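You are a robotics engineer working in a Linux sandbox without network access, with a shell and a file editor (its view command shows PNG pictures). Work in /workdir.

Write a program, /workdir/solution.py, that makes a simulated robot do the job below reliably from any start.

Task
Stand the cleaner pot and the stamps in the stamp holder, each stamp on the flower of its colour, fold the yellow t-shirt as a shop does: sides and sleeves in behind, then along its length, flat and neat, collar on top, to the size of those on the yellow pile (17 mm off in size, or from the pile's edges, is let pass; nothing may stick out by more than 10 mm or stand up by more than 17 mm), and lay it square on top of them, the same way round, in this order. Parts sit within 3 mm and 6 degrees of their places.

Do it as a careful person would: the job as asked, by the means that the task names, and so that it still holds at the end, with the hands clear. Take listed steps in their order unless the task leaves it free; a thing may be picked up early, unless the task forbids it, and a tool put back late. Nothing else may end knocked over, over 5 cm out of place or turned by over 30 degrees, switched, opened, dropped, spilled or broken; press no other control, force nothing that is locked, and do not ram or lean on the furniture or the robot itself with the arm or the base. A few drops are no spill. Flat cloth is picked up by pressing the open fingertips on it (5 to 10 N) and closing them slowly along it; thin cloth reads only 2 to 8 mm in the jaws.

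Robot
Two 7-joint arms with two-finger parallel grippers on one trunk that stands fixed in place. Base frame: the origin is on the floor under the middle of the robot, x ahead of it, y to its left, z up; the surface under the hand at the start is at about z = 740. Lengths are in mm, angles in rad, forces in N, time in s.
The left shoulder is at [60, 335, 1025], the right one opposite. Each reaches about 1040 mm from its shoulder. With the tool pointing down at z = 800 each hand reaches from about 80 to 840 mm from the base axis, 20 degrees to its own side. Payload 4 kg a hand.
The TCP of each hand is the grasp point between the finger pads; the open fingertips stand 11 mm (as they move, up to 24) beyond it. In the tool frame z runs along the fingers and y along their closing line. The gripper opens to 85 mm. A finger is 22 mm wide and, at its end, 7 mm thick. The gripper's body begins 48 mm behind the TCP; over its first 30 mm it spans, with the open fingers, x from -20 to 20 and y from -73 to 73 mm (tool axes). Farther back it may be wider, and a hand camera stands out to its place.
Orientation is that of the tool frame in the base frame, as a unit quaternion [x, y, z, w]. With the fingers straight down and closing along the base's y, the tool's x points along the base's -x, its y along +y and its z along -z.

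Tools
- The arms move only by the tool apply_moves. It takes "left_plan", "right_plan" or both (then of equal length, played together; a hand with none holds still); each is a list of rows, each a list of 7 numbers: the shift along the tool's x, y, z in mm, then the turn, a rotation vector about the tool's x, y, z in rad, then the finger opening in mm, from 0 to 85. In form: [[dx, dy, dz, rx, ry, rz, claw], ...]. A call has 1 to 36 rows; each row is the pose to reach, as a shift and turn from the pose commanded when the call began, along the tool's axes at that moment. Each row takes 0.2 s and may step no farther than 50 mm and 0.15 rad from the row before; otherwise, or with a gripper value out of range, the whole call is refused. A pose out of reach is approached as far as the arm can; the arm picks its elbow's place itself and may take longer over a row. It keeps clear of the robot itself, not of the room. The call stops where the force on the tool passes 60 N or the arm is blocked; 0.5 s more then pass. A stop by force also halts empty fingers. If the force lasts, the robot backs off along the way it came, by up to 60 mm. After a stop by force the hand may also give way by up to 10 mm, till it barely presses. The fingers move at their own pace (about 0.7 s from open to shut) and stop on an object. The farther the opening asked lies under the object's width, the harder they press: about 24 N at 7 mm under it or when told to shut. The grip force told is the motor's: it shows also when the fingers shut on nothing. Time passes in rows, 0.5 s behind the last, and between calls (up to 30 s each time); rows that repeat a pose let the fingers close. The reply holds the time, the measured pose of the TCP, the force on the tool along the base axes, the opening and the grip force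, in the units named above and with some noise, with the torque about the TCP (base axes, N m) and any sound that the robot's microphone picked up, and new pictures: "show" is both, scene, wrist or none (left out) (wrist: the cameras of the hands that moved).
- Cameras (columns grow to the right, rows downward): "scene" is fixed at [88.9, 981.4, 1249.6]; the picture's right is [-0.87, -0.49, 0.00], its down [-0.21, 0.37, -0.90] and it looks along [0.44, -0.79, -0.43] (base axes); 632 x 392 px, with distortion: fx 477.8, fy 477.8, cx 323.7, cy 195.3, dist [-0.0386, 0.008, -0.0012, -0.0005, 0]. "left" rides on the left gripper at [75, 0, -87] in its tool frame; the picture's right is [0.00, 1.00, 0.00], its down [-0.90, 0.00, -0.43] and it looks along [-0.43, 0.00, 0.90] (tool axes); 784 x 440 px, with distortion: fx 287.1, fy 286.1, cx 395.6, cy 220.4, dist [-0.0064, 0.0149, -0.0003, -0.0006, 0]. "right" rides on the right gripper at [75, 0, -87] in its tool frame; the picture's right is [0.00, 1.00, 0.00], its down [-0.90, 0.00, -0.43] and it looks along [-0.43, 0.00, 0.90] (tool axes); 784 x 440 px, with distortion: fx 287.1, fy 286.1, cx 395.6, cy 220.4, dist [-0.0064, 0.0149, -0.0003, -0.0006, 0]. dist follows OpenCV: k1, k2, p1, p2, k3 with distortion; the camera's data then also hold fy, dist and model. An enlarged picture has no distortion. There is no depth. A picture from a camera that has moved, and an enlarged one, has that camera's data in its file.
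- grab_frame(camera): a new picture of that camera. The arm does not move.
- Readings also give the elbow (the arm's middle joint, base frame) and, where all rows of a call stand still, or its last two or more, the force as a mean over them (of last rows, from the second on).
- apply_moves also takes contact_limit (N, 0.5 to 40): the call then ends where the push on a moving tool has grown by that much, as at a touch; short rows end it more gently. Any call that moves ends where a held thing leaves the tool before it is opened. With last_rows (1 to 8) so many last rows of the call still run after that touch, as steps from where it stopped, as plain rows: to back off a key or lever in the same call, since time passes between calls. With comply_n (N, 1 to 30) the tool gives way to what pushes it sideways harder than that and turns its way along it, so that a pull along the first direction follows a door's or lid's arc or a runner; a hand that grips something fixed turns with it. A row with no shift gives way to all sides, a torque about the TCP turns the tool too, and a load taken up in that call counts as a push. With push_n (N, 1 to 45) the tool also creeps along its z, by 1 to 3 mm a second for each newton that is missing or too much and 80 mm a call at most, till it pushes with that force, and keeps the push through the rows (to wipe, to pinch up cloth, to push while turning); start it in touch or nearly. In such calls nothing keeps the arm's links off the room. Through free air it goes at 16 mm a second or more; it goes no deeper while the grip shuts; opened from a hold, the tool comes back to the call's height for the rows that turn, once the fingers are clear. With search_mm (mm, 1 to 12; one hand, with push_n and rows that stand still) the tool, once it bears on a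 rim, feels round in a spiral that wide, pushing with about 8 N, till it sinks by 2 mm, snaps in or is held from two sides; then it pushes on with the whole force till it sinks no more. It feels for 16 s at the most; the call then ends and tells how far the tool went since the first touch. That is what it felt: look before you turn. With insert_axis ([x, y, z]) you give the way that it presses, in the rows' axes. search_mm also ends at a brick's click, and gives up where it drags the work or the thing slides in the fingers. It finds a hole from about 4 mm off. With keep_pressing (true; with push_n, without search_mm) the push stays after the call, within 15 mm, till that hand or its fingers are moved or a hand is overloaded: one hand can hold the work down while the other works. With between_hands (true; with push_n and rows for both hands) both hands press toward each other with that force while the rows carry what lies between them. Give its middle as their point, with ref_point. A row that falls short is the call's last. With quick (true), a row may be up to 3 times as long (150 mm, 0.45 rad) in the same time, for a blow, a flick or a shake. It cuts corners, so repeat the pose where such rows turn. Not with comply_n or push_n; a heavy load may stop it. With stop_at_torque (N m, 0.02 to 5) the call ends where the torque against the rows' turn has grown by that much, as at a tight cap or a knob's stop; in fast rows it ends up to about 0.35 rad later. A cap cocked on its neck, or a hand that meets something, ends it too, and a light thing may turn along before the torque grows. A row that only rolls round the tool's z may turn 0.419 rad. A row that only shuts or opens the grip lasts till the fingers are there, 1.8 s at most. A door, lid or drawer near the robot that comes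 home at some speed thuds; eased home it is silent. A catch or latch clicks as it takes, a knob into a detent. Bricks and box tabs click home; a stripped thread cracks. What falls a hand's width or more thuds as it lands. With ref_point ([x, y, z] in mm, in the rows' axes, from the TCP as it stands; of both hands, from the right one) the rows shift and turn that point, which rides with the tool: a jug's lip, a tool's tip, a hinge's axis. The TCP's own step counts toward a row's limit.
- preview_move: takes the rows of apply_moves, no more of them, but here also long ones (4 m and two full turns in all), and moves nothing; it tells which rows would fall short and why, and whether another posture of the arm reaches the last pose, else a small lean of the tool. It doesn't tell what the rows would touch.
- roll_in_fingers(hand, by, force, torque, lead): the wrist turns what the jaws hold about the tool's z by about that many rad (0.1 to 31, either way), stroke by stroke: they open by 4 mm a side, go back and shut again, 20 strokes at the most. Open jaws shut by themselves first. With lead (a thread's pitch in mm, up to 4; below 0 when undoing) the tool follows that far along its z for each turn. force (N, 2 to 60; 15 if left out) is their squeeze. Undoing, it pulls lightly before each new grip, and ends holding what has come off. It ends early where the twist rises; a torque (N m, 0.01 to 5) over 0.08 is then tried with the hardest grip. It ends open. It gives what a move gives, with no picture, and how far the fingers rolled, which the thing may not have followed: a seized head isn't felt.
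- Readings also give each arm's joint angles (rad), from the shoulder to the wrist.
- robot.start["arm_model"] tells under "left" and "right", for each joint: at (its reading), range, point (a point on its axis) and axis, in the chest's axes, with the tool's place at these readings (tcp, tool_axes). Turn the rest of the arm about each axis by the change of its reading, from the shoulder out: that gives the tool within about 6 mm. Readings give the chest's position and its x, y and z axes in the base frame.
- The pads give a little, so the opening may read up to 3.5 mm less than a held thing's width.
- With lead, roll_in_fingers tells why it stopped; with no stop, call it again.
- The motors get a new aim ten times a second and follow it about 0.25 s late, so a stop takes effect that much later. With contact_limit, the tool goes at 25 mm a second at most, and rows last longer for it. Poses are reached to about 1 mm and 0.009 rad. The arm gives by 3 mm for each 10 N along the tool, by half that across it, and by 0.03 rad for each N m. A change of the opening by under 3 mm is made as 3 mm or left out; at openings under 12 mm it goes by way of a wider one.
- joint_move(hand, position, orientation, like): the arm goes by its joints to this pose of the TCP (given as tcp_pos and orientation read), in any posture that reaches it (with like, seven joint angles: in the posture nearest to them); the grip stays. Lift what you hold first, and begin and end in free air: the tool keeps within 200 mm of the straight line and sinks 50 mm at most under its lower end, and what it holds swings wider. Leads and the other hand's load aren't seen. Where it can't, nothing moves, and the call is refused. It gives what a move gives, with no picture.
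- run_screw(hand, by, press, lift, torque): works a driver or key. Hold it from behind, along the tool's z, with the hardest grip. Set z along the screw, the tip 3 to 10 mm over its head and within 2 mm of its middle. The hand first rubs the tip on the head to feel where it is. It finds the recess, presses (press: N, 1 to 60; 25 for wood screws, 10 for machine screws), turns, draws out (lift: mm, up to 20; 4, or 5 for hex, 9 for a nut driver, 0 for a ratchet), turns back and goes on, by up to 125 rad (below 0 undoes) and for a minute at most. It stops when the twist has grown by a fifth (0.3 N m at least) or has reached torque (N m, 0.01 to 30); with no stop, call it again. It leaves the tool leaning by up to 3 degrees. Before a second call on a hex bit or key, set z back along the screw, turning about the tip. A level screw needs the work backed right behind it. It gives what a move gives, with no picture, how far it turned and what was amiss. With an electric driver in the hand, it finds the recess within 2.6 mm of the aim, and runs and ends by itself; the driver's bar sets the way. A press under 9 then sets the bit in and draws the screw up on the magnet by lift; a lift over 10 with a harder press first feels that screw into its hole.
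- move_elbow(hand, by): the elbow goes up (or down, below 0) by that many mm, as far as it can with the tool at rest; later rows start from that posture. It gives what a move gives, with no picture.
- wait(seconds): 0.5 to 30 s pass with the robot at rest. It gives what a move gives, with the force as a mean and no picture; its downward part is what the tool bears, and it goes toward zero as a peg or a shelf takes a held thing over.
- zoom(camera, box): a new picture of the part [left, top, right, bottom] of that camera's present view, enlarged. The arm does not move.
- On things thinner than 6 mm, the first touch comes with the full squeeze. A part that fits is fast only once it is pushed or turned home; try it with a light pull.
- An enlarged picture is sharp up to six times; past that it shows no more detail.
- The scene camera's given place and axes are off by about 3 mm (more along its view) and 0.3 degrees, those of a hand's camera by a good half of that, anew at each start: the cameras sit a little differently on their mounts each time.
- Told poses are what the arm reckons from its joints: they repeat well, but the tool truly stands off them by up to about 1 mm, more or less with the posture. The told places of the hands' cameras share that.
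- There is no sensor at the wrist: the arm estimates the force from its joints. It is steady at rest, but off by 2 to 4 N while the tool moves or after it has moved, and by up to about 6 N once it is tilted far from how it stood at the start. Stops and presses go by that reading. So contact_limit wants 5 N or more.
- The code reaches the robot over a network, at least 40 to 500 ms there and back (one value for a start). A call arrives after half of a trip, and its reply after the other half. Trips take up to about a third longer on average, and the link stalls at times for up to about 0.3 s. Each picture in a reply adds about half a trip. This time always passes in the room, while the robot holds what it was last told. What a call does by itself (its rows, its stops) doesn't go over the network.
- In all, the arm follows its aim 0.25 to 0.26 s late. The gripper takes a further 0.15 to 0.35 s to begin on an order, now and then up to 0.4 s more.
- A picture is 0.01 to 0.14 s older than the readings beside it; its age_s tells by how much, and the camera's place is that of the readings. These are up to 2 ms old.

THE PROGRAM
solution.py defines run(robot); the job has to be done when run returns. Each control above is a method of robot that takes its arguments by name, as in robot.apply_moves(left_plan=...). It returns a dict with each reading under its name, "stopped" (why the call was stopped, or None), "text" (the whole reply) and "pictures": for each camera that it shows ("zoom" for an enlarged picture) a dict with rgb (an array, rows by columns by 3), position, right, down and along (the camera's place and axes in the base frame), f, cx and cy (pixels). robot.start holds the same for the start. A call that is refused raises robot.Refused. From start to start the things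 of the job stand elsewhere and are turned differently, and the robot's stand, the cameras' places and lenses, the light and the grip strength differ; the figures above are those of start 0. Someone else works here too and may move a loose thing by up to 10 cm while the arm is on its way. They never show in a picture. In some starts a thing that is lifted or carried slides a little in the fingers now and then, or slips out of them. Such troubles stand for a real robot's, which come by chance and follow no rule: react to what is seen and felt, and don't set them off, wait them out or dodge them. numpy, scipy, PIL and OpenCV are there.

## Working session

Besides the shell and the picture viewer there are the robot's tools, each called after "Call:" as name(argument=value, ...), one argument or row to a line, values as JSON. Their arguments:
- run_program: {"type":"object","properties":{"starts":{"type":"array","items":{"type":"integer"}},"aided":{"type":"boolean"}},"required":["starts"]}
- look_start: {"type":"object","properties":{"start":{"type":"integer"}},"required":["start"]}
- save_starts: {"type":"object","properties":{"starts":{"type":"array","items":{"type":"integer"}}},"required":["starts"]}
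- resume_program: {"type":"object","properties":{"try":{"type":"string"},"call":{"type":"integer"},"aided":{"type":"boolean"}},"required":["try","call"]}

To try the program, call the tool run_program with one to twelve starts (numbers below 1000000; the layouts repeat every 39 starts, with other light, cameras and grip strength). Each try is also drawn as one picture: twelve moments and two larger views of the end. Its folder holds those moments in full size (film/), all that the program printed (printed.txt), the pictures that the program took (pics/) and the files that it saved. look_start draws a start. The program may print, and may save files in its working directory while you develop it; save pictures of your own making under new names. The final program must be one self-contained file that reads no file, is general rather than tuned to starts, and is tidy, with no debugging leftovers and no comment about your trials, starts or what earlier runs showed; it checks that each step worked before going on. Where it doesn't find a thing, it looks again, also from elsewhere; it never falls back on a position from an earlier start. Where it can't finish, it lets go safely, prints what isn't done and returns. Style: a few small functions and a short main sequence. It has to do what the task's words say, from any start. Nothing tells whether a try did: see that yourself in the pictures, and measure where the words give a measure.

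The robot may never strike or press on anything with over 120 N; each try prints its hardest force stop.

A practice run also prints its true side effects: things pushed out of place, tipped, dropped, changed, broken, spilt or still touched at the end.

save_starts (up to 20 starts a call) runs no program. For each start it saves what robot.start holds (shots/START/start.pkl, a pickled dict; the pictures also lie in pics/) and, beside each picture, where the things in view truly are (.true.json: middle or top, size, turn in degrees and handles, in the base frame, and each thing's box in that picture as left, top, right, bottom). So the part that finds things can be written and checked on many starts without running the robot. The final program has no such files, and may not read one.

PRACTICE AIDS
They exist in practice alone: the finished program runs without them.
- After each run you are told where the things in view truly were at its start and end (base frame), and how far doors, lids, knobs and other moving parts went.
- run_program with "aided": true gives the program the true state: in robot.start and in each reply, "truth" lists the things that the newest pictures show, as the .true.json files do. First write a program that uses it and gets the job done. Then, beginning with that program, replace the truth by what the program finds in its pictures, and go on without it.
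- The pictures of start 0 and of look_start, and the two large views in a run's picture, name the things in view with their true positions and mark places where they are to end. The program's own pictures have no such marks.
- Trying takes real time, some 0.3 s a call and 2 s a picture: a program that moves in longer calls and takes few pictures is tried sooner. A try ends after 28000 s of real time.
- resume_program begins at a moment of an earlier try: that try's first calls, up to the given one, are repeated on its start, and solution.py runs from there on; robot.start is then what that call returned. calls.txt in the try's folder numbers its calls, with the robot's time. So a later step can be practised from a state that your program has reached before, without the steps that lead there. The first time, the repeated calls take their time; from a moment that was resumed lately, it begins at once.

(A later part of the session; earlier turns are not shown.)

Call:
run_program(
  starts=[78,83,85,80,91,93,101,102,115,109,90,105],
  aided=true,
)

```text
start 78: the program ran to its end; ended at 613 s after 353 calls; force stops 0; side effects: none; picture: runs/016_start78/film.png
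truly, at the start (base frame, mm): red fabric stamp middle [400.0, 540.0, 764.0], turned -64.0 degrees; blue fabric stamp middle [437.0, 249.0, 764.0], turned -86.0 degrees; green fabric stamp middle [364.0, 431.0, 764.0], turned -52.0 degrees; purple fabric stamp middle [446.0, 479.0, 764.0], turned -11.0 degrees; pink fabric stamp middle [440.0, 320.0, 764.0], turned -90.0 degrees; orange fabric stamp middle [479.0, 380.0, 764.0], turned -86.0 degrees; cleaner pot middle [707.0, -271.0, 769.0], turned 169.0 degrees; yellow t-shirt middle [576.0, 1.0, 742.0], its own corners (two of the hem, then the upper outer ends) [[321.0, 129.0, 742.0], [373.0, -200.0, 742.0], [729.0, -230.0, 743.0], [650.0, 268.0, 743.0]], the middle of its top edge [776.0, 33.0, 742.0], 100% lying open; stamp holder middle [621.0, 400.0, 751.0], turned -90.0 degrees; leaflet middle [866.0, 385.0, 873.0], turned -84.0 degrees
truly, at the end (base frame, mm): red fabric stamp middle [555.0, 457.0, 777.0], turned -90.0 degrees; blue fabric stamp middle [556.0, 401.0, 777.0], turned -90.0 degrees; green fabric stamp middle [556.0, 343.0, 777.0], turned -90.0 degrees; purple fabric stamp middle [621.0, 458.0, 777.0], turned -90.0 degrees; pink fabric stamp middle [621.0, 400.0, 777.0], turned -90.0 degrees; orange fabric stamp middle [621.0, 342.0, 777.0], turned -90.0 degrees; cleaner pot middle [682.0, 400.0, 782.0], turned -119.0 degrees; yellow t-shirt middle [480.0, -424.0, 798.0], its own corners (two of the hem, then the upper outer ends) [[558.0, -385.0, 796.0], [563.0, -421.0, 794.0], [485.0, -391.0, 797.0], [519.0, -449.0, 807.0]], the middle of its top edge [576.0, -403.0, 783.0], 23% lying open; folded yellow t-shirt middle [490.0, -424.0, 771.0], turned -72.0 degrees; folded yellow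 t-shirt middle [492.0, -428.0, 750.0], turned -74.0 degrees; stamp holder middle [620.0, 400.0, 751.0], turned -90.0 degrees

start 83: the program ran to its end; ended at 520 s after 271 calls; force stops 0; side effects: none; picture: runs/016_start83/film.png
truly, at the start (base frame, mm): red fabric stamp middle [333.0, 562.0, 764.0], turned -87.0 degrees; blue fabric stamp middle [400.0, 339.0, 764.0], turned -100.0 degrees; green fabric stamp middle [307.0, 460.0, 764.0], turned -136.0 degrees; purple fabric stamp middle [502.0, 587.0, 764.0], turned -67.0 degrees; pink fabric stamp middle [317.0, 256.0, 764.0], turned -105.0 degrees; orange fabric stamp middle [371.0, 403.0, 764.0], turned -89.0 degrees; cleaner pot middle [621.0, -222.0, 769.0], turned -86.0 degrees; yellow t-shirt middle [526.0, 51.0, 742.0], its own corners (two of the hem, then the upper outer ends) [[271.0, 179.0, 742.0], [323.0, -150.0, 742.0], [679.0, -180.0, 743.0], [600.0, 318.0, 743.0]], the middle of its top edge [726.0, 83.0, 742.0], 100% lying open; stamp holder middle [571.0, 450.0, 751.0], turned -90.0 degrees; folded yellow t-shirt middle [414.0, -280.0, 771.0], turned -85.0 degrees; folded yellow t-shirt middle [416.0, -285.0, 750.0], turned -88.0 degrees
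truly, at the end (base frame, mm): red fabric stamp middle [507.0, 508.0, 777.0], turned -90.0 degrees; blue fabric stamp middle [507.0, 451.0, 777.0], turned -90.0 degrees; green fabric stamp middle [507.0, 393.0, 777.0], turned -90.0 degrees; purple fabric stamp middle [573.0, 508.0, 777.0], turned -90.0 degrees; pink fabric stamp middle [572.0, 450.0, 777.0], turned -90.0 degrees; orange fabric stamp middle [571.0, 393.0, 777.0], turned -90.0 degrees; cleaner pot middle [634.0, 451.0, 782.0], turned -42.0 degrees; yellow t-shirt middle [402.0, -275.0, 797.0], its own corners (two of the hem, then the upper outer ends) [[470.0, -242.0, 788.0], [486.0, -315.0, 793.0], [416.0, -223.0, 795.0], [450.0, -320.0, 797.0]], the middle of its top edge [514.0, -271.0, 783.0], 26% lying open; stamp holder middle [571.0, 450.0, 751.0], turned -90.0 degrees; folded yellow t-shirt middle [414.0, -280.0, 771.0], turned -85.0 degrees; folded yellow t-shirt middle [416.0, -285.0, 750.0], turned -88.0 degrees

start 85: the program crashed; ended at 383 s after 210 calls; force stops 0; side effects: shirt is still touched; picture: runs/016_start85/film.png
truly, at the start (base frame, mm): red fabric stamp middle [336.0, 517.0, 764.0], turned -72.0 degrees; blue fabric stamp middle [438.0, 221.0, 764.0], turned -109.0 degrees; green fabric stamp middle [393.0, 336.0, 764.0], turned 149.0 degrees; purple fabric stamp middle [343.0, 450.0, 764.0], turned -69.0 degrees; pink fabric stamp middle [311.0, 360.0, 764.0], turned -115.0 degrees; orange fabric stamp middle [436.0, 451.0, 764.0], turned -160.0 degrees; cleaner pot middle [744.0, -298.0, 769.0], turned -146.0 degrees; yellow t-shirt middle [526.0, 1.0, 742.0], its own corners (two of the hem, then the upper outer ends) [[271.0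, 129.0, 742.0], [323.0, -200.0, 742.0], [679.0, -230.0, 743.0], [600.0, 268.0, 743.0]], the middle of its top edge [726.0, 33.0, 742.0], 100% lying open; stamp holder middle [571.0, 400.0, 751.0], turned -90.0 degrees; leaflet middle [878.0, 448.0, 873.0], turned -91.0 degrees
truly, at the end (base frame, mm): red fabric stamp middle [506.0, 457.0, 777.0], turned -90.0 degrees; blue fabric stamp middle [507.0, 400.0, 777.0], turned -90.0 degrees; green fabric stamp middle [507.0, 342.0, 777.0], turned 90.0 degrees; purple fabric stamp middle [572.0, 458.0, 777.0], turned -90.0 degrees; pink fabric stamp middle [572.0, 401.0, 777.0], turned -90.0 degrees; orange fabric stamp middle [571.0, 343.0, 777.0], turned -90.0 degrees; cleaner pot middle [633.0, 401.0, 782.0], turned -58.0 degrees; yellow t-shirt middle [500.0, -28.0, 744.0], its own corners (two of the hem, then the upper outer ends) [[444.0, 198.0, 757.0], [624.0, 205.0, 742.0], [719.0, -137.0, 742.0], [526.0, -148.0, 747.0]], the middle of its top edge [473.0, -228.0, 742.0], 78% lying open; stamp holder middle [571.0, 400.0, 751.0], turned -90.0 degrees; folded yellow t-shirt middle [490.0, -391.0, 771.0], turned -71.0 degrees; leaflet middle [878.0, 448.0, 873.0], turned -91.0 degrees; folded yellow t-shirt middle [492.0, -396.0, 750.0], turned -74.0 degrees
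Traceback (most recent call last):
  File "solution.py", line 1024, in run
    _run(Spy(robot))
    ~~~~^^^^^^^^^^^^
  File "solution.py", line 936, in run
    fold_shirt(rig, fill_holder(rig))
    ~~~~~~~~~~^^^^^^^^^^^^^^^^^^^^^^^
  File "solution.py", line 916, in fold_shirt
    cloth = fold_sides(rig, strip, pile)
  File "solution.py", line 847, in fold_sides
    if not fold_side(rig, cloth):
           ~~~~~~~~~^^^^^^^^^^^^
  File "solution.py", line 835, in fold_side
    if not pinch(rig, grips, dict.fromkeys(HANDS, back)):
           ~~~~~^^^^^^^^^^^^^^^^^^^^^^^^^^^^^^^^^^^^^^^^
  File "solution.py", line 1008, in pinch
    def pinch(rig, grips, *a, **k): G['grips'] = grips; return _pinch(rig, grips, *a, **k)
                                                               ~~~~~~^^^^^^^^^^^^^^^^^^^^^
  File "solution.py", line 742, in pinch
    reply = rig.take(rig.robot.apply_moves(push_n=force, **plans))
                     ~~~~~~~~~~~~~~~~~~~~~^^^^^^^^^^^^^^^^^^^^^^^
  File "solution.py", line 978, in call
    G['n'] += 1; r = getattr(s.r, name)(**k)
                     ~~~~~~~~~~~~~~~~~~^^^^^
Refused: give rows for one hand, or as many for the one as for the other

start 80: the program ran to its end; ended at 447 s after 213 calls; force stops 0; side effects: none; picture: runs/016_start80/film.png
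truly, at the start (base frame, mm): red fabric stamp middle [398.0, 452.0, 764.0], turned -70.0 degrees; blue fabric stamp middle [368.0, 104.0, 764.0], turned -48.0 degrees; green fabric stamp middle [411.0, 216.0, 764.0], turned -56.0 degrees; purple fabric stamp middle [299.0, 316.0, 764.0], turned -177.0 degrees; pink fabric stamp middle [299.0, 139.0, 764.0], turned -81.0 degrees; orange fabric stamp middle [419.0, 373.0, 764.0], turned -49.0 degrees; cleaner pot middle [698.0, -400.0, 769.0], turned -105.0 degrees; yellow t-shirt middle [526.0, -99.0, 742.0], its own corners (two of the hem, then the upper outer ends) [[271.0, 29.0, 742.0], [323.0, -300.0, 742.0], [679.0, -330.0, 743.0], [600.0, 168.0, 743.0]], the middle of its top edge [726.0, -67.0, 742.0], 100% lying open; stamp holder middle [571.0, 300.0, 751.0], turned -90.0 degrees; leaflet middle [790.0, 310.0, 873.0], turned -92.0 degrees
truly, at the end (base frame, mm): red fabric stamp middle [506.0, 357.0, 777.0], turned -90.0 degrees; blue fabric stamp middle [506.0, 299.0, 777.0], turned -90.0 degrees; green fabric stamp middle [506.0, 241.0, 777.0], turned -90.0 degrees; purple fabric stamp middle [571.0, 358.0, 777.0], turned -90.0 degrees; pink fabric stamp middle [572.0, 300.0, 777.0], turned -90.0 degrees; orange fabric stamp middle [571.0, 242.0, 777.0], turned -90.0 degrees; cleaner pot middle [633.0, 300.0, 782.0], turned -21.0 degrees; yellow t-shirt middle [483.0, -526.0, 803.0], its own corners (two of the hem, then the upper outer ends) [[458.0, -525.0, 783.0], [574.0, -527.0, 786.0], [473.0, -531.0, 782.0], [541.0, -523.0, 797.0]], the middle of its top edge [582.0, -485.0, 783.0], 22% lying open; folded yellow t-shirt middle [499.0, -511.0, 771.0], turned -75.0 degrees; folded yellow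 t-shirt middle [501.0, -513.0, 750.0], turned -78.0 degrees; stamp holder middle [571.0, 300.0, 751.0], turned -90.0 degrees

start 91: the program ran to its end; ended at 483 s after 305 calls; force stops 0; side effects: none; picture: runs/016_start91/film.png
truly, at the start (base frame, mm): red fabric stamp middle [514.0, 565.0, 764.0], turned 35.0 degrees; blue fabric stamp middle [439.0, 225.0, 764.0], turned -91.0 degrees; green fabric stamp middle [397.0, 399.0, 764.0], turned 159.0 degrees; purple fabric stamp middle [423.0, 475.0, 764.0], turned -53.0 degrees; pink fabric stamp middle [421.0, 321.0, 764.0], turned -67.0 degrees; orange fabric stamp middle [504.0, 429.0, 764.0], turned -95.0 degrees; cleaner pot middle [876.0, -381.0, 769.0], turned 89.0 degrees; yellow t-shirt middle [626.0, 1.0, 742.0], its own corners (two of the hem, then the upper outer ends) [[371.0, 129.0, 742.0], [423.0, -200.0, 742.0], [779.0, -230.0, 743.0], [700.0, 268.0, 743.0]], the middle of its top edge [826.0, 33.0, 742.0], 100% lying open; stamp holder middle [671.0, 400.0, 751.0], turned -90.0 degrees; leaflet middle [911.0, 334.0, 873.0], turned -90.0 degrees
truly, at the end (base frame, mm): red fabric stamp middle [607.0, 458.0, 777.0], turned 90.0 degrees; blue fabric stamp middle [643.0, 459.0, 784.0], turned 21.0 degrees; green fabric stamp middle [397.0, 399.0, 764.0], turned 159.0 degrees; purple fabric stamp middle [672.0, 459.0, 777.0], turned -90.0 degrees; pink fabric stamp middle [672.0, 401.0, 777.0], turned -90.0 degrees; orange fabric stamp middle [672.0, 343.0, 777.0], turned -90.0 degrees; cleaner pot middle [734.0, 401.0, 782.0], turned -137.0 degrees; yellow t-shirt middle [626.0, 1.0, 742.0], its own corners (two of the hem, then the upper outer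 ends) [[371.0, 129.0, 742.0], [423.0, -200.0, 742.0], [779.0, -230.0, 743.0], [700.0, 268.0, 743.0]], the middle of its top edge [826.0, 33.0, 742.0], 100% lying open; folded yellow t-shirt middle [629.0, -351.0, 771.0], turned -103.0 degrees; folded yellow t-shirt middle [625.0, -362.0, 750.0], turned -106.0 degrees; stamp holder middle [671.0, 400.0, 751.0], turned -90.0 degrees
Not done: the blue stamp is nowhere to be seen

start 93: the program crashed; ended at 357 s after 204 calls; force stops 0; side effects: none; picture: runs/016_start93/film.png
truly, at the start (base frame, mm): red fabric stamp middle [444.0, 487.0, 764.0], turned -73.0 degrees; blue fabric stamp middle [589.0, 193.0, 764.0], turned -150.0 degrees; green fabric stamp middle [424.0, 372.0, 764.0], turned -23.0 degrees; purple fabric stamp middle [493.0, 422.0, 764.0], turned -113.0 degrees; pink fabric stamp middle [394.0, 288.0, 764.0], turned -69.0 degrees; orange fabric stamp middle [498.0, 335.0, 764.0], turned -117.0 degrees; cleaner pot middle [727.0, -384.0, 769.0], turned 20.0 degrees; yellow t-shirt middle [626.0, -49.0, 742.0], its own corners (two of the hem, then the upper outer ends) [[371.0, 79.0, 742.0], [423.0, -250.0, 742.0], [779.0, -280.0, 743.0], [700.0, 218.0, 743.0]], the middle of its top edge [826.0, -17.0, 742.0], 100% lying open; folded yellow t-shirt middle [530.0, -450.0, 771.0], turned -96.0 degrees; folded yellow t-shirt middle [527.0, -463.0, 750.0], turned -98.0 degrees; stamp holder middle [671.0, 350.0, 751.0], turned -90.0 degrees
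truly, at the end (base frame, mm): red fabric stamp middle [607.0, 409.0, 777.0], turned -90.0 degrees; blue fabric stamp middle [607.0, 350.0, 777.0], turned -90.0 degrees; green fabric stamp middle [607.0, 293.0, 777.0], turned -90.0 degrees; purple fabric stamp middle [671.0, 408.0, 777.0], turned -90.0 degrees; pink fabric stamp middle [672.0, 350.0, 777.0], turned -90.0 degrees; orange fabric stamp middle [671.0, 292.0, 777.0], turned -90.0 degrees; cleaner pot middle [733.0, 350.0, 782.0], turned 103.0 degrees; yellow t-shirt middle [500.0, -39.0, 744.0], its own corners (two of the hem, then the upper outer ends) [[449.0, 187.0, 750.0], [624.0, 195.0, 742.0], [715.0, -147.0, 743.0], [525.0, -158.0, 746.0]], the middle of its top edge [477.0, -237.0, 742.0], 78% lying open; stamp holder middle [671.0, 350.0, 751.0], turned -90.0 degrees; leaflet middle [916.0, 374.0, 873.0], turned -100.0 degrees; folded yellow t-shirt middle [530.0, -450.0, 771.0], turned -96.0 degrees; folded yellow t-shirt middle [527.0, -463.0, 750.0], turned -98.0 degrees
Traceback (most recent call last):
  File "solution.py", line 1024, in run
    _run(Spy(robot))
    ~~~~^^^^^^^^^^^^
  File "solution.py", line 936, in run
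    fold_shirt(rig, fill_holder(rig))
    ~~~~~~~~~~^^^^^^^^^^^^^^^^^^^^^^^
  File "solution.py", line 916, in fold_shirt
    cloth = fold_sides(rig, strip, pile)
  File "solution.py", line 847, in fold_sides
    if not fold_side(rig, cloth):
           ~~~~~~~~~^^^^^^^^^^^^
  File "solution.py", line 835, in fold_side
    if not pinch(rig, grips, dict.fromkeys(HANDS, back)):
           ~~~~~^^^^^^^^^^^^^^^^^^^^^^^^^^^^^^^^^^^^^^^^
  File "solution.py", line 1008, in pinch
    def pinch(rig, grips, *a, **k): G['grips'] = grips; return _pinch(rig, grips, *a, **k)
                                                               ~~~~~~^^^^^^^^^^^^^^^^^^^^^
  File "solution.py", line 742, in pinch
    reply = rig.take(rig.robot.apply_moves(push_n=force, **plans))
                     ~~~~~~~~~~~~~~~~~~~~~^^^^^^^^^^^^^^^^^^^^^^^
  File "solution.py", line 978, in call
    G['n'] += 1; r = getattr(s.r, name)(**k)
                     ~~~~~~~~~~~~~~~~~~^^^^^
Refused: give rows for one hand, or as many for the one as for the other

start 101: the program ran to its end; ended at 377 s after 211 calls; force stops 0; side effects: none; picture: runs/016_start101/film.png
truly, at the start (base frame, mm): red fabric stamp middle [536.0, 365.0, 764.0], turned -83.0 degrees; blue fabric stamp middle [565.0, 86.0, 764.0], turned -121.0 degrees; green fabric stamp middle [600.0, 184.0, 764.0], turned -78.0 degrees; purple fabric stamp middle [540.0, 253.0, 764.0], turned -110.0 degrees; pink fabric stamp middle [502.0, 136.0, 764.0], turned -56.0 degrees; orange fabric stamp middle [621.0, 302.0, 764.0], turned -112.0 degrees; cleaner pot middle [769.0, -400.0, 769.0], turned -130.0 degrees; yellow t-shirt middle [726.0, -149.0, 742.0], its own corners (two of the hem, then the upper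 outer ends) [[471.0, -21.0, 742.0], [523.0, -350.0, 742.0], [879.0, -381.0, 743.0], [800.0, 118.0, 743.0]], the middle of its top edge [926.0, -118.0, 742.0], 100% lying open; stamp holder middle [771.0, 250.0, 751.0], turned -90.0 degrees
truly, at the end (base frame, mm): red fabric stamp middle [706.0, 308.0, 777.0], turned -90.0 degrees; blue fabric stamp middle [707.0, 249.0, 777.0], turned -91.0 degrees; green fabric stamp middle [706.0, 193.0, 777.0], turned -90.0 degrees; purple fabric stamp middle [772.0, 308.0, 777.0], turned -90.0 degrees; pink fabric stamp middle [771.0, 250.0, 777.0], turned -90.0 degrees; orange fabric stamp middle [771.0, 193.0, 777.0], turned -90.0 degrees; cleaner pot middle [833.0, 249.0, 782.0], turned -67.0 degrees; yellow t-shirt middle [760.0, -93.0, 761.0], its own corners (two of the hem, then the upper outer ends) [[563.0, -114.0, 743.0], [569.0, -145.0, 742.0], [839.0, -107.0, 741.0], [844.0, -38.0, 743.0]], the middle of its top edge [931.0, -36.0, 754.0], 24% lying open; folded yellow t-shirt middle [666.0, -576.0, 771.0], turned -68.0 degrees; folded yellow t-shirt middle [660.0, -587.0, 750.0], turned -72.0 degrees
Not done: the t-shirt's sides are not folded neatly

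start 102: the program ran to its end; ended at 545 s after 261 calls; force stops 0; side effects: none; picture: runs/016_start102/film.png
truly, at the start (base frame, mm): red fabric stamp middle [520.0, 453.0, 764.0], turned -102.0 degrees; blue fabric stamp middle [600.0, 159.0, 764.0], turned -142.0 degrees; green fabric stamp middle [507.0, 298.0, 764.0], turned -67.0 degrees; purple fabric stamp middle [648.0, 447.0, 764.0], turned -105.0 degrees; pink fabric stamp middle [464.0, 161.0, 764.0], turned -42.0 degrees; orange fabric stamp middle [579.0, 279.0, 764.0], turned -162.0 degrees; cleaner pot middle [929.0, -316.0, 769.0], turned 118.0 degrees; yellow t-shirt middle [676.0, -99.0, 742.0], its own corners (two of the hem, then the upper outer ends) [[421.0, 29.0, 742.0], [473.0, -300.0, 742.0], [829.0, -331.0, 743.0], [750.0, 168.0, 743.0]], the middle of its top edge [876.0, -67.0, 742.0], 100% lying open; stamp holder middle [721.0, 300.0, 751.0], turned -90.0 degrees; folded yellow t-shirt middle [636.0, -485.0, 771.0], turned -115.0 degrees; folded yellow t-shirt middle [630.0, -487.0, 750.0], turned -118.0 degrees
truly, at the end (base frame, mm): red fabric stamp middle [657.0, 359.0, 777.0], turned -90.0 degrees; blue fabric stamp middle [656.0, 300.0, 777.0], turned -90.0 degrees; green fabric stamp middle [656.0, 243.0, 777.0], turned -90.0 degrees; purple fabric stamp middle [722.0, 359.0, 777.0], turned -90.0 degrees; pink fabric stamp middle [722.0, 300.0, 777.0], turned -90.0 degrees; orange fabric stamp middle [721.0, 243.0, 777.0], turned -90.0 degrees; cleaner pot middle [784.0, 299.0, 782.0], turned -124.0 degrees; yellow t-shirt middle [633.0, -452.0, 788.0], its own corners (two of the hem, then the upper outer ends) [[708.0, -454.0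, 787.0], [690.0, -519.0, 785.0], [671.0, -418.0, 789.0], [655.0, -520.0, 795.0]], the middle of its top edge [742.0, -504.0, 783.0], 28% lying open; folded yellow t-shirt middle [645.0, -506.0, 771.0], turned -115.0 degrees; folded yellow t-shirt middle [632.0, -491.0, 750.0], turned -118.0 degrees

start 115: the program crashed; ended at 493 s after 232 calls; force stops 0; side effects: shirt is still touched; picture: runs/016_start115/film.png
truly, at the start (base frame, mm): red fabric stamp middle [567.0, 612.0, 764.0], turned -59.0 degrees; blue fabric stamp middle [664.0, 323.0, 764.0], turned 13.0 degrees; green fabric stamp middle [566.0, 370.0, 764.0], turned -42.0 degrees; purple fabric stamp middle [578.0, 530.0, 764.0], turned -88.0 degrees; pink fabric stamp middle [511.0, 304.0, 764.0], turned -92.0 degrees; orange fabric stamp middle [478.0, 408.0, 764.0], turned -127.0 degrees; cleaner pot middle [828.0, -214.0, 769.0], turned 90.0 degrees; yellow t-shirt middle [676.0, 51.0, 742.0], its own corners (two of the hem, then the upper outer ends) [[421.0, 179.0, 742.0], [473.0, -150.0, 742.0], [829.0, -180.0, 743.0], [750.0, 318.0, 743.0]], the middle of its top edge [876.0, 83.0, 742.0], 100% lying open; stamp holder middle [721.0, 450.0, 751.0], turned -90.0 degrees; folded yellow t-shirt middle [564.0, -310.0, 771.0], turned -92.0 degrees; folded yellow t-shirt middle [563.0, -321.0, 750.0], turned -95.0 degrees
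truly, at the end (base frame, mm): red fabric stamp middle [657.0, 508.0, 777.0], turned -90.0 degrees; blue fabric stamp middle [657.0, 451.0, 777.0], turned 90.0 degrees; green fabric stamp middle [657.0, 392.0, 777.0], turned -90.0 degrees; purple fabric stamp middle [722.0, 508.0, 777.0], turned -90.0 degrees; pink fabric stamp middle [722.0, 450.0, 777.0], turned -90.0 degrees; orange fabric stamp middle [722.0, 393.0, 777.0], turned -90.0 degrees; cleaner pot middle [784.0, 451.0, 782.0], turned 134.0 degrees; yellow t-shirt middle [545.0, 44.0, 744.0], its own corners (two of the hem, then the upper outer ends) [[492.0, 267.0, 750.0], [669.0, 277.0, 742.0], [764.0, -66.0, 743.0], [569.0, -73.0, 748.0]], the middle of its top edge [522.0, -154.0, 742.0], 77% lying open; stamp holder middle [721.0, 450.0, 751.0], turned -90.0 degrees; folded yellow t-shirt middle [564.0, -310.0, 771.0], turned -92.0 degrees; folded yellow t-shirt middle [563.0, -321.0, 750.0], turned -95.0 degrees; leaflet middle [1024.0, 338.0, 873.0], turned -91.0 degrees
Traceback (most recent call last):
  File "solution.py", line 1024, in run
    _run(Spy(robot))
    ~~~~^^^^^^^^^^^^
  File "solution.py", line 936, in run
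    fold_shirt(rig, fill_holder(rig))
    ~~~~~~~~~~^^^^^^^^^^^^^^^^^^^^^^^
  File "solution.py", line 916, in fold_shirt
    cloth = fold_sides(rig, strip, pile)
  File "solution.py", line 847, in fold_sides
    if not fold_side(rig, cloth):
           ~~~~~~~~~^^^^^^^^^^^^
  File "solution.py", line 835, in fold_side
    if not pinch(rig, grips, dict.fromkeys(HANDS, back)):
           ~~~~~^^^^^^^^^^^^^^^^^^^^^^^^^^^^^^^^^^^^^^^^
  File "solution.py", line 1008, in pinch
    def pinch(rig, grips, *a, **k): G['grips'] = grips; return _pinch(rig, grips, *a, **k)
                                                               ~~~~~~^^^^^^^^^^^^^^^^^^^^^
  File "solution.py", line 742, in pinch
    reply = rig.take(rig.robot.apply_moves(push_n=force, **plans))
                     ~~~~~~~~~~~~~~~~~~~~~^^^^^^^^^^^^^^^^^^^^^^^
  File "solution.py", line 978, in call
    G['n'] += 1; r = getattr(s.r, name)(**k)
                     ~~~~~~~~~~~~~~~~~~^^^^^
Refused: give rows for one hand, or as many for the one as for the other

start 109: the program ran to its end; ended at 64 s after 28 calls; force stops 0; side effects: none; picture: runs/016_start109/film.png
truly, at the start (base frame, mm): red fabric stamp middle [515.0, 540.0, 764.0], turned -99.0 degrees; blue fabric stamp middle [511.0, 215.0, 764.0], turned -176.0 degrees; green fabric stamp middle [380.0, 421.0, 764.0], turned -57.0 degrees; purple fabric stamp middle [459.0, 473.0, 764.0], turned -98.0 degrees; pink fabric stamp middle [423.0, 241.0, 764.0], turned -39.0 degrees; orange fabric stamp middle [470.0, 375.0, 764.0], turned -89.0 degrees; cleaner pot middle [741.0, -305.0, 769.0], turned 173.0 degrees; yellow t-shirt middle [576.0, 1.0, 742.0], its own corners (two of the hem, then the upper outer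 ends) [[321.0, 129.0, 742.0], [373.0, -200.0, 742.0], [729.0, -230.0, 743.0], [650.0, 268.0, 743.0]], the middle of its top edge [776.0, 33.0, 742.0], 100% lying open; stamp holder middle [621.0, 400.0, 751.0], turned -90.0 degrees; folded yellow t-shirt middle [501.0, -329.0, 771.0], turned -75.0 degrees; folded yellow t-shirt middle [504.0, -331.0, 750.0], turned -78.0 degrees
truly, at the end (base frame, mm): red fabric stamp middle [515.0, 540.0, 764.0], turned -99.0 degrees; blue fabric stamp middle [511.0, 215.0, 764.0], turned -176.0 degrees; green fabric stamp middle [380.0, 421.0, 764.0], turned -57.0 degrees; purple fabric stamp middle [459.0, 473.0, 764.0], turned -98.0 degrees; pink fabric stamp middle [423.0, 241.0, 764.0], turned -39.0 degrees; orange fabric stamp middle [470.0, 375.0, 764.0], turned -89.0 degrees; cleaner pot middle [741.0, -305.0, 769.0], turned 173.0 degrees; yellow t-shirt middle [576.0, 1.0, 742.0], its own corners (two of the hem, then the upper outer ends) [[321.0, 129.0, 742.0], [373.0, -200.0, 742.0], [729.0, -230.0, 743.0], [650.0, 268.0, 743.0]], the middle of its top edge [776.0, 33.0, 742.0], 100% lying open; folded yellow t-shirt middle [501.0, -329.0, 771.0], turned -75.0 degrees; folded yellow t-shirt middle [504.0, -331.0, 750.0], turned -78.0 degrees; stamp holder middle [621.0, 400.0, 751.0], turned -90.0 degrees
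Not done: the room for the cleaner pot is nowhere to be seen

start 90: the program ran to its end; ended at 577 s after 298 calls; force stops 0; side effects: none; picture: runs/016_start90/film.png
truly, at the start (base frame, mm): red fabric stamp middle [464.0, 371.0, 764.0], turned -66.0 degrees; blue fabric stamp middle [610.0, 96.0, 764.0], turned -108.0 degrees; green fabric stamp middle [456.0, 277.0, 764.0], turned 168.0 degrees; purple fabric stamp middle [538.0, 344.0, 764.0], turned -127.0 degrees; pink fabric stamp middle [545.0, 129.0, 764.0], turned 82.0 degrees; orange fabric stamp middle [472.0, 121.0, 764.0], turned -124.0 degrees; cleaner pot middle [908.0, -477.0, 769.0], turned -176.0 degrees; yellow t-shirt middle [676.0, -149.0, 742.0], its own corners (two of the hem, then the upper outer ends) [[421.0, -21.0, 742.0], [473.0, -350.0, 742.0], [829.0, -381.0, 743.0], [750.0, 118.0, 743.0]], the middle of its top edge [876.0, -117.0, 742.0], 100% lying open; stamp holder middle [721.0, 250.0, 751.0], turned -90.0 degrees
truly, at the end (base frame, mm): red fabric stamp middle [655.0, 308.0, 777.0], turned -90.0 degrees; blue fabric stamp middle [655.0, 250.0, 777.0], turned -90.0 degrees; green fabric stamp middle [654.0, 193.0, 777.0], turned 90.0 degrees; purple fabric stamp middle [720.0, 308.0, 777.0], turned -90.0 degrees; pink fabric stamp middle [721.0, 250.0, 777.0], turned 90.0 degrees; orange fabric stamp middle [720.0, 193.0, 777.0], turned -90.0 degrees; cleaner pot middle [782.0, 250.0, 782.0], turned -73.0 degrees; yellow t-shirt middle [592.0, -553.0, 796.0], its own corners (two of the hem, then the upper outer ends) [[645.0, -500.0, 784.0], [688.0, -552.0, 790.0], [590.0, -515.0, 803.0], [647.0, -577.0, 802.0]], the middle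 of its top edge [683.0, -499.0, 783.0], 27% lying open; folded yellow t-shirt middle [612.0, -565.0, 771.0], turned -68.0 degrees; folded yellow t-shirt middle [614.0, -572.0, 750.0], turned -71.0 degrees

start 105: the program crashed; ended at 352 s after 182 calls; force stops 0; side effects: none; picture: runs/016_start105/film.png
truly, at the start (base frame, mm): red fabric stamp middle [409.0, 368.0, 764.0], turned -95.0 degrees; blue fabric stamp middle [593.0, 109.0, 764.0], turned -2.0 degrees; green fabric stamp middle [410.0, 286.0, 764.0], turned 148.0 degrees; purple fabric stamp middle [594.0, 399.0, 764.0], turned -85.0 degrees; pink fabric stamp middle [398.0, 151.0, 764.0], turned -22.0 degrees; orange fabric stamp middle [533.0, 261.0, 764.0], turned -65.0 degrees; cleaner pot middle [865.0, -454.0, 769.0], turned 108.0 degrees; yellow t-shirt middle [626.0, -149.0, 742.0], its own corners (two of the hem, then the upper outer ends) [[371.0, -21.0, 742.0], [423.0, -350.0, 742.0], [779.0, -381.0, 743.0], [700.0, 118.0, 743.0]], the middle of its top edge [826.0, -117.0, 742.0], 100% lying open; stamp holder middle [671.0, 250.0, 751.0], turned -90.0 degrees; folded yellow t-shirt middle [571.0, -552.0, 771.0], turned -108.0 degrees
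truly, at the end (base frame, mm): red fabric stamp middle [606.0, 308.0, 777.0], turned -90.0 degrees; blue fabric stamp middle [606.0, 250.0, 777.0], turned -90.0 degrees; green fabric stamp middle [605.0, 193.0, 777.0], turned 90.0 degrees; purple fabric stamp middle [671.0, 309.0, 777.0], turned -90.0 degrees; pink fabric stamp middle [671.0, 250.0, 777.0], turned -90.0 degrees; orange fabric stamp middle [671.0, 193.0, 777.0], turned -90.0 degrees; cleaner pot middle [732.0, 251.0, 782.0], turned -99.0 degrees; yellow t-shirt middle [501.0, -115.0, 744.0], its own corners (two of the hem, then the upper outer ends) [[446.0, 114.0, 755.0], [627.0, 118.0, 742.0], [719.0, -226.0, 742.0], [528.0, -234.0, 748.0]], the middle of its top edge [472.0, -314.0, 742.0], 78% lying open; stamp holder middle [671.0, 250.0, 751.0], turned -90.0 degrees; leaflet middle [911.0, 282.0, 873.0], turned -96.0 degrees; folded yellow t-shirt middle [571.0, -552.0, 771.0], turned -108.0 degrees; folded yellow t-shirt middle [566.0, -559.0, 750.0], turned -111.0 degrees
Traceback (most recent call last):
  File "solution.py", line 1024, in run
    _run(Spy(robot))
    ~~~~^^^^^^^^^^^^
  File "solution.py", line 936, in run
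    fold_shirt(rig, fill_holder(rig))
    ~~~~~~~~~~^^^^^^^^^^^^^^^^^^^^^^^
  File "solution.py", line 916, in fold_shirt
    cloth = fold_sides(rig, strip, pile)
  File "solution.py", line 847, in fold_sides
    if not fold_side(rig, cloth):
           ~~~~~~~~~^^^^^^^^^^^^
  File "solution.py", line 835, in fold_side
    if not pinch(rig, grips, dict.fromkeys(HANDS, back)):
           ~~~~~^^^^^^^^^^^^^^^^^^^^^^^^^^^^^^^^^^^^^^^^
  File "solution.py", line 1008, in pinch
    def pinch(rig, grips, *a, **k): G['grips'] = grips; return _pinch(rig, grips, *a, **k)
                                                               ~~~~~~^^^^^^^^^^^^^^^^^^^^^
  File "solution.py", line 742, in pinch
    reply = rig.take(rig.robot.apply_moves(push_n=force, **plans))
                     ~~~~~~~~~~~~~~~~~~~~~^^^^^^^^^^^^^^^^^^^^^^^
  File "solution.py", line 978, in call
    G['n'] += 1; r = getattr(s.r, name)(**k)
                     ~~~~~~~~~~~~~~~~~~^^^^^
Refused: give rows for one hand, or as many for the one as for the other
```

```bash
cd /workdir; for s in 78 83 80 102 90 101; do echo == $s; grep -n "layout\|find_pile\|measure\|holds\|lies_flat\|is_strip\|lay_again\|onpile\|!!\|Not done" runs/016_start$s/log.txt | cut -c1-260; done
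```

```text
== 78
1:layout 0 {'wipe2': 12, 'open2': 36, 'wipe': 20, 'force4': 8, 'k3': 0, 'k4': 0}
124:[430s 660r #298] find_pile  -> P(487.1,-420.4,775,19.5) [[490.0, -424.0, 771.0], -72.0, 0]
127:[451s 795r #305] holds  -> True l aim[  0.   0. 189.  30.] got[ 0.8 -1.3  2.8] w1.9 r aim[ 18.8   3.  189.   30. ] got[0.8 0.3 6.1] w4.1
129:[475s 946r #311] measure  -> Cloth P(480.0,190.0,740,-90.0) area 115024 u 4..431 v 19:-98..156 111:-99..157 202:-100..156 294:-98..224 386:-99..174 ends -74:3..425 0:6..425 74:4..423 [759.0]
130:[475s 946r #311] lies_flat  -> True 
131:[486s 992r #314] holds  -> True l aim[ 0.  0. 90. 36.] got[-16.4   0.1   2.3] w2.9 r aim[  0.   0. 254.  36.] got[-15.3   5.8   2.3] w3.1
133:[500s 1049r #319] measure  -> Cloth P(473.9,189.8,740,-89.8) area 77522 u 1..430 v 16:-91..87 108:-90..93 200:-92..91 293:-90..92 385:-91..90 ends -74:-0..420 0:1..422 74:4..423 [767.0]
134:[500s 1049r #319] is_strip  -> True 
135:[512s 1099r #322] holds  -> True l aim[ 14.    0.1 180.2  40. ] got[-0.8 19.   4.6] w3.6 r aim[  0.    0.  180.2  40. ] got[ 0.9 19.2  4.5] w3.6
137:[529s 1207r #327] measure  -> Cloth P(477.6,15.1,740,90.9) area 35493 u -0..217 v 15:-92..96 54:-95..94 93:-94..93 133:-93..94 172:-93..95 ends -74:-1..215 0:63..206 74:2..211 [776.0]
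138:[542s 1263r #330] holds  -> False l aim[ 14.8  13.2 270.9  48. ] got[22.1 -0.6  7.3] w4.1 r aim[-12.2  13.8 270.9  48. ] got[-23.2   0.1   3.6] w4.3
139:[555s 1307r #334] measure  -> Cloth P(480.7,16.9,740,93.6) area 33279 u -0..217 v 15:-91..97 54:-93..94 93:-92..90 133:-85..82 172:-81..90 ends -74:-0..213 0:64..209 74:7..211 [777.0]
140:[567s 1354r #337] holds  -> False l aim[ 14.3  10.9 273.6  46. ] got[22.2  1.6  6.8] w4.8 r aim[-15.8  13.  273.6  46. ] got[-21.3  -0.7   6.2] w6.5
141:[579s 1395r #341] measure  -> Cloth P(482.8,19.6,740,95.2) area 30624 u 0..214 v 15:-89..98 54:-89..93 92:-87..84 131:-79..76 169:-75..80 ends -74:1..207 0:62..202 74:8..184 [785.0]
142:[591s 1460r #344] holds  -> True l aim[ 14.   11.2 275.2  60. ] got[24.2  0.2  4.3] w7.7 r aim[-16.2  12.6 275.2  60. ] got[-20.4  -7.    6.9] w7.2
145:onpile [ 101.3  -64.1  103.9   57.   -86.1   95.6 -104.   -80.5] neck [ 89.6 -13.3] 829.0 [[490.0, -424.0, 771.0], -72.0, 0]
== 83
1:layout 5 {'wipe2': 0, 'open2': 36, 'wipe': 20, 'force4': 8, 'k3': 1, 'k4': 1}
95:[352s 525r #223] find_pile  -> P(408.7,-277.8,775,6.5) [[414.0, -280.0, 771.0], -85.0, 0]
98:[374s 632r #230] holds  -> True l aim[  0.   0. 189.  30.] got[ 1.6 -1.3  2.4] w5.3 r aim[ 16.8   2.7 189.   30. ] got[ 1.2 -0.7  4.9] w4.8
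100:[400s 854r #236] measure  -> Cloth P(480.0,307.2,740,-90.0) area 115458 u 2..435 v 17:-109..143 110:-108..145 204:-107..148 297:-103..224 390:-104..161 ends -74:7..434 0:4..428 74:2..423 [759.0]
101:[400s 854r #236] lies_flat  -> True 
102:[410s 902r #239] holds  -> True l aim[ 0.  0. 90. 36.] got[-15.6  -1.    2.3] w3.7 r aim[  0.6   1.9 254.   36. ] got[-13.7   4.3   2.3] w3.2
104:[424s 974r #244] measure  -> Cloth P(468.4,308.5,740,-89.9) area 77926 u 1..435 v 16:-94..92 110:-93..93 203:-91..90 297:-88..89 390:-88..87 ends -74:6..425 0:3..427 74:1..428 [765.0]
105:[424s 974r #244] is_strip  -> True 
106:[435s 1028r #247] holds  -> False l aim[ 14.    0.  180.1  36. ] got[ 0.5 16.6  3.8] w0.7 r aim[  0.    0.  180.1  36. ] got[ 1.  18.   4.1] w4.4
107:[448s 1068r #251] measure  -> Cloth P(468.3,305.9,740,-89.7) area 76530 u 2..425 v 17:-95..94 108:-93..94 199:-92..92 290:-88..89 380:-87..88 ends -74:7..413 0:5..420 74:3..414 [765.0]
108:[466s 1168r #254] holds  -> True l aim[ 14.    0.1 180.3  40. ] got[2.1 0.7 4.6] w4.4 r aim[  0.    0.  180.3  40. ] got[1.6 1.5 3.8] w4.8
110:[482s 1245r #259] measure  -> Cloth P(470.5,125.0,740,88.4) area 34900 u -1..221 v 14:-93..94 55:-93..92 95:-92..93 135:-91..94 176:-97..96 ends -74:3..209 0:71..212 74:-2..211 [779.0]
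111:[495s 1316r #262] holds  -> True l aim[  6.3  10.8 268.4  46. ] got[24.6 -0.8  3.4] w7.6 r aim[ -2.4  23.1 268.4  46. ] got[-18.7   2.5   7. ] w5.5
114:onpile [ 105.5  -74.7  102.6   76.6  -92.9  100.9 -103.8  -83. ] neck [105.3  -5.2] 828.0 [[414.0, -280.0, 771.0], -85.0, 0]
== 80
1:layout 2 {'wipe2': 0, 'open2': 36, 'wipe': 20, 'force4': 8, 'k3': 3, 'k4': 3}
61:[218s 332r #144] find_pile  -> P(498.6,-510.6,775,15.5) [[499.0, -511.0, 771.0], -75.0, 0]
64:[242s 428r #151] holds  -> True l aim[  0.   0. 189.  30.] got[ 1.1 -1.5  2.7] w3.5 r aim[  1.    0.2 189.   30. ] got[1.1 0.6 2. ] w5.2
66:[265s 683r #157] measure  -> Cloth P(480.0,162.4,740,-90.0) area 116435 u -6..427 v 9:-102..153 102:-100..155 196:-98..155 289:-95..228 382:-98..174 ends -74:-4..423 0:-6..421 74:-7..419 [759.0]
67:[265s 683r #157] lies_flat  -> True 
68:[275s 730r #160] holds  -> True l aim[ 0.  0. 90. 36.] got[-15.3  -0.8   2.2] w3.2 r aim[  0.   0. 254.  36.] got[-14.9   4.6   1.9] w3.5
70:[288s 795r #165] measure  -> Cloth P(476.1,170.6,740,-89.7) area 82070 u -1..435 v 14:-97..94 108:-95..96 202:-95..97 296:-93..93 390:-95..92 ends -74:3..429 0:2..427 74:-2..428 [765.0]
71:[288s 795r #165] is_strip  -> True 
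72:[300s 850r #168] holds  -> False l aim[ 14.    0.1 180.3  46. ] got[-0.2 21.2  5.6] w0.0 r aim[  0.    0.  180.3  46. ] got[ 0.5 22.1  4.1] w3.5
73:[312s 894r #172] measure  -> Cloth P(475.5,167.6,740,-89.6) area 80843 u -0..426 v 15:-100..95 106:-97..97 198:-97..98 290:-92..94 381:-95..91 ends -74:4..418 0:2..419 74:-2..417 [765.0]
74:[323s 946r #175] holds  -> True l aim[ 14.    0.1 180.4  40. ] got[ 0.7 18.8  6.3] w2.0 r aim[  0.    0.  180.4  40. ] got[ 1.1 18.7  4. ] w3.2
76:[338s 1017r #180] measure  -> Cloth P(474.6,-19.9,740,90.8) area 36664 u 0..221 v 15:-95..97 55:-95..95 96:-95..94 136:-95..94 176:-95..97 ends -74:2..214 0:65..211 74:0..217 [771.0]
77:[350s 1067r #183] holds  -> False l aim[ 14.9  10.8 270.8  60. ] got[29.  -1.2 11.7] w3.5 r aim[-12.1  10.8 270.8  60. ] got[-29.3   1.4   2.9] w7.2
78:[363s 1109r #187] measure  -> Cloth P(479.4,-18.3,740,94.0) area 35866 u 1..223 v 16:-94..99 56:-95..95 97:-95..93 137:-93..91 178:-89..92 ends -74:1..212 0:66..213 74:3..219 [774.0]
79:[376s 1149r #190] holds  -> False l aim[ 14.2  11.6 274.   48. ] got[23.   0.6  8.1] w4.0 r aim[-15.9  12.9 274.   48. ] got[-23.9  -0.8   3. ] w7.2
80:[387s 1197r #194] measure  -> Cloth P(480.6,-15.2,740,95.4) area 35631 u 0..222 v 15:-95..98 56:-95..95 96:-93..93 136:-92..92 177:-87..92 ends -74:1..214 0:66..213 74:1..219 [773.0]
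81:[399s 1251r #197] holds  -> False l aim[ 13.9  12.  275.4  46. ] got[20.7 -0.1 10.9] w3.5 r aim[-16.3  12.5 275.4  46. ] got[-21.8  -0.7   2.5] w8.8
82:[411s 1301r #201] measure  -> Cloth P(481.5,-13.2,740,97.6) area 35144 u 0..221 v 15:-95..98 56:-94..94 96:-93..92 136:-90..90 176:-86..90 ends -74:1..215 0:66..213 74:2..216 [774.0]
83:[423s 1349r #204] holds  -> True l aim[ 13.5  12.5 277.6  60. ] got[28.9  2.7  8.3] w3.5 r aim[-16.7  11.9 277.6  60. ] got[-29.8  -2.3   2.7] w9.5
86:onpile [ 105.7  -50.5   91.4   81.1 -117.2   36.2  -86.5  -99.9] neck [87.2  2.4] 839.0 [[499.0, -511.0, 771.0], -75.0, 0]
== 102
1:layout 24 {'wipe2': 0, 'open2': 36, 'wipe': 20, 'force4': 8, 'k3': 3, 'k4': 0}
88:[362s 512r #210] find_pile  -> P(637.7,-483.9,775,-24.5) [[636.0, -485.0, 771.0], -115.0, 0]
91:[393s 679r #217] holds  -> True l aim[  0.   0. 189.  30.] got[ 1.7 -1.3  2.6] w4.9 r aim[ 24.7   3.9 189.   30. ] got[ 3.6 -0.6  6.4] w2.9
93:[419s 996r #223] measure  -> Cloth P(527.4,164.0,740,-90.0) area 114544 u 4..433 v 19:-102..148 111:-101..150 204:-101..152 296:-99..226 388:-100..171 ends -74:7..427 0:4..426 74:3..425 [760.0]
94:[419s 996r #223] lies_flat  -> True 
95:[430s 1030r #226] holds  -> True l aim[ 0.  0. 90. 36.] got[-16.1  -0.7   2.5] w2.9 r aim[  1.1   3.8 254.   36. ] got[-15.4   5.9   2.7] w3.2
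97:[445s 1087r #231] measure  -> Cloth P(523.0,162.2,740,-90.3) area 79578 u -1..430 v 14:-95..93 107:-94..94 200:-93..93 292:-91..92 385:-93..90 ends -74:3..420 0:1..422 74:-4..423 [773.0]
98:[445s 1087r #231] is_strip  -> True 
99:[458s 1129r #234] holds  -> True l aim[ 14.   -0.1 179.7  46. ] got[ 1.8 19.8  5.4] w2.3 r aim[  0.    0.  179.7  46. ] got[ 1.2 21.4  4. ] w5.2
101:[475s 1210r #239] measure  -> Cloth P(523.7,-20.7,740,89.9) area 36691 u 1..224 v 16:-97..98 56:-96..94 97:-95..95 138:-96..96 179:-98..97 ends -74:-0..218 0:72..212 74:2..212 [772.0]
102:[488s 1264r #242] holds  -> False l aim[ 15.   15.  269.9  48. ] got[24.7  0.3  2.9] w6.8 r aim[ -6.   14.  269.9  48. ] got[-21.4   0.6   4.7] w4.3
103:[501s 1309r #246] measure  -> Cloth P(523.9,-16.9,740,89.9) area 35137 u 0..222 v 15:-97..98 56:-94..95 96:-93..93 137:-89..89 177:-86..84 ends -74:-0..219 0:68..211 74:1..209 [773.0]
104:[514s 1362r #249] holds  -> True l aim[ 15.   15.  269.9  46. ] got[23.1 -0.3  3.1] w8.5 r aim[ -9.   14.  269.9  46. ] got[-21.1   0.    5. ] w5.9
107:onpile [ 113.    73.4 -104.4  123.7 -109.2  -70.8  101.9  -61.4] neck [103.2  24.9] 815.0 [[645.0, -506.0, 771.0], -115.0, 0]
== 90
1:layout 12 {'wipe2': 12, 'open2': 36, 'wipe': 10, 'force4': 8, 'k3': 2, 'k4': 0}
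103:[361s 524r #234] find_pile  -> P(613.2,-564.3,775,22.5) [[612.0, -565.0, 771.0], -68.0, 0]
106:[385s 643r #241] holds  -> True l aim[  0.   0. 189.  30.] got[ 0.7 -0.4  2.9] w4.9 r aim[ 20.7   3.3 189.   30. ] got[1.5 0.3 5.4] w4.9
108:[408s 833r #247] measure  -> Cloth P(524.6,111.6,740,-90.0) area 112995 u 2..429 v 17:-99..153 109:-95..154 200:-96..154 292:-92..225 384:-96..176 ends -74:4..423 0:3..423 74:2..421 [759.0]
109:[408s 833r #247] lies_flat  -> True 
110:[418s 875r #250] holds  -> True l aim[ 0.  0. 90. 36.] got[-16.5  -0.5   2.8] w2.7 r aim[  0.   0. 254.  36.] got[-16.    4.8   1.8] w3.2
112:[431s 940r #255] measure  -> Cloth P(518.6,111.0,740,-89.2) area 78432 u -1..428 v 14:-95..89 106:-92..93 198:-93..95 291:-90..92 383:-94..90 ends -74:2..418 0:1..419 74:-5..419 [763.0]
113:[431s 940r #255] is_strip  -> True 
114:[450s 1045r #258] holds  -> True l aim[ 14.    0.2 180.8  40. ] got[ 0.4 -1.1  6.7] w3.2 r aim[  0.    0.  180.8  40. ] got[1.2 1.2 3.7] w4.1
116:[466s 1122r #263] measure  -> Cloth P(523.8,-79.4,740,92.4) area 35393 u -0..211 v 15:-97..98 52:-95..95 90:-94..94 128:-96..96 166:-97..97 ends -74:0..211 0:37..199 74:-2..207 [771.0]
117:[478s 1169r #266] holds  -> False l aim[ 14.7   8.6 272.4  48. ] got[23.  -1.   5.7] w3.5 r aim[-12.6  13.5 272.4  48. ] got[-24.    0.9   3.2] w5.9
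118:[491s 1216r #270] measure  -> Cloth P(527.8,-77.4,740,94.3) area 34010 u 0..214 v 15:-96..98 54:-94..95 92:-93..93 130:-91..92 169:-82..84 ends -74:1..215 0:35..200 74:0..209 [774.0]
119:[503s 1264r #273] holds  -> False l aim[ 14.3   9.2 274.3  46. ] got[23.   0.9  5.9] w4.1 r aim[-16.   12.8 274.3  46. ] got[-22.6  -0.9   3.3] w5.9
120:[515s 1305r #277] measure  -> Cloth P(531.5,-73.1,740,95.1) area 31007 u 0..214 v 15:-95..99 54:-89..92 92:-84..87 130:-79..80 169:-67..72 ends -74:3..141 0:32..201 74:-0..201 [784.0]
121:[527s 1365r #280] holds  -> False l aim[ 14.2   9.4 275.1  60. ] got[18.9 -2.3  9.9] w4.9 r aim[-15.9   9.6 275.1  60. ] got[-21.   -4.9   4.2] w8.9
122:[538s 1402r #284] measure  -> Cloth P(531.5,-73.8,740,96.2) area 31413 u 0..216 v 15:-94..99 54:-89..92 93:-84..86 132:-79..80 171:-69..74 ends -74:2..151 0:31..205 74:1..183 [785.0]
123:[550s 1452r #287] holds  -> True l aim[ 14.    9.7 276.2  60. ] got[29.   2.7  3.9] w5.1 r aim[-16.4  12.3 276.2  60. ] got[-27.   -2.3   3.4] w7.6
126:onpile [ 109.7  -48.3   79.3  100.6 -112.4  110.7  -97.7  -83.7] neck [89.5 33.6] 824.0 [[612.0, -565.0, 771.0], -68.0, 0]
== 101
1:layout 23 {'wipe2': 12, 'open2': 36, 'wipe': 20, 'force4': 8, 'k3': 2, 'k4': 3}
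70:[249s 377r #166] find_pile  -> P(656.4,-567.8,775,16.5) [[656.0, -569.0, 771.0], -75.0, 0]
73:  !! #171 apply_moves fold_shirt None ['left hand out of reach, approached as far as the arm can: row 16 (row 16: the arm would meet the other arm; short by 18.0 mm and 0.0 rad)']
74:[278s 478r #180] holds  -> True l aim[  4.9   0.8 189.5  30. ] got[ 1.4 -1.2  2.5] w4.9 r aim[ 29.6   5.  189.5  30. ] got[-1.6 -0.9  8.6] w4.9
75:  !! #181 apply_moves fold_shirt None ['left hand out of reach, approached as far as the arm can: row 10 (row 10: the arm would meet the other arm; short by 18.0 mm and 0.052 rad)']
77:[292s 553r #185] measure  -> Cloth P(574.8,112.5,740,-90.0) area 27056 u 134..275 v 149:180..290 169:109..290 190:68..290 210:-36..290 230:-39..289 ends -74:212..266 0:207..275 74:191..260 [805.0]
78:[292s 553r #185] lies_flat  -> False 
79:[303s 620r #188] holds  -> False l aim[ 0.   0.  91.1 40. ] got[19.  -1.3 10.5] w4.9 r aim[ 0.   0.  91.1 40. ] got[20.2 -0.1  0.8] w0.0
80:[306s 658r #189] lay_again  -> None 
81:[314s 674r #192] measure  -> Cloth P(574.8,112.5,740,-90.0) area 27219 u 133..273 v 148:190..290 168:113..290 188:70..290 208:-32..290 228:-32..289 ends -74:211..236 0:199..274 74:190..261 [804.0]
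82:[314s 674r #192] lies_flat  -> False 
83:[325s 746r #195] holds  -> False l aim[ 0.   0.  90.5 40. ] got[20.2 -1.6 11. ] w6.5 r aim[ 0.   0.  90.5 40. ] got[18.4 -0.6  0.7] w0.0
84:[328s 792r #196] lay_again  -> None 
85:[337s 805r #199] measure  -> Cloth P(574.8,112.5,740,-90.0) area 27191 u 134..276 v 149:184..290 169:115..290 190:18..290 210:-27..290 231:-27..289 ends -74:211..243 0:201..278 74:193..263 [804.0]
86:[337s 805r #199] lies_flat  -> False 
87:[348s 867r #202] holds  -> False l aim[ 0.   0.  90.6 40. ] got[19.6 -1.1 10.8] w6.5 r aim[ 0.   0.  90.6 40. ] got[17.6 -1.2  0.5] w0.0
88:[351s 904r #203] lay_again  -> None 
89:[359s 917r #206] measure  -> Cloth P(574.8,112.5,740,-90.0) area 26952 u 134..277 v 149:184..290 170:116..290 190:26..290 211:-23..290 232:-24..289 ends -74:211..263 0:203..279 74:195..265 [804.0]
90:[359s 917r #206] lies_flat  -> False 
91:[370s 976r #209] holds  -> False l aim[ 0.   0.  90.6 40. ] got[19.4  0.2 10.6] w5.9 r aim[ 0.   0.  90.6 40. ] got[18.6 -0.4  0.5] w0.0
92:[373s 1010r #210] lay_again  -> None 
93:Not done: the t-shirt's sides are not folded neatly
```

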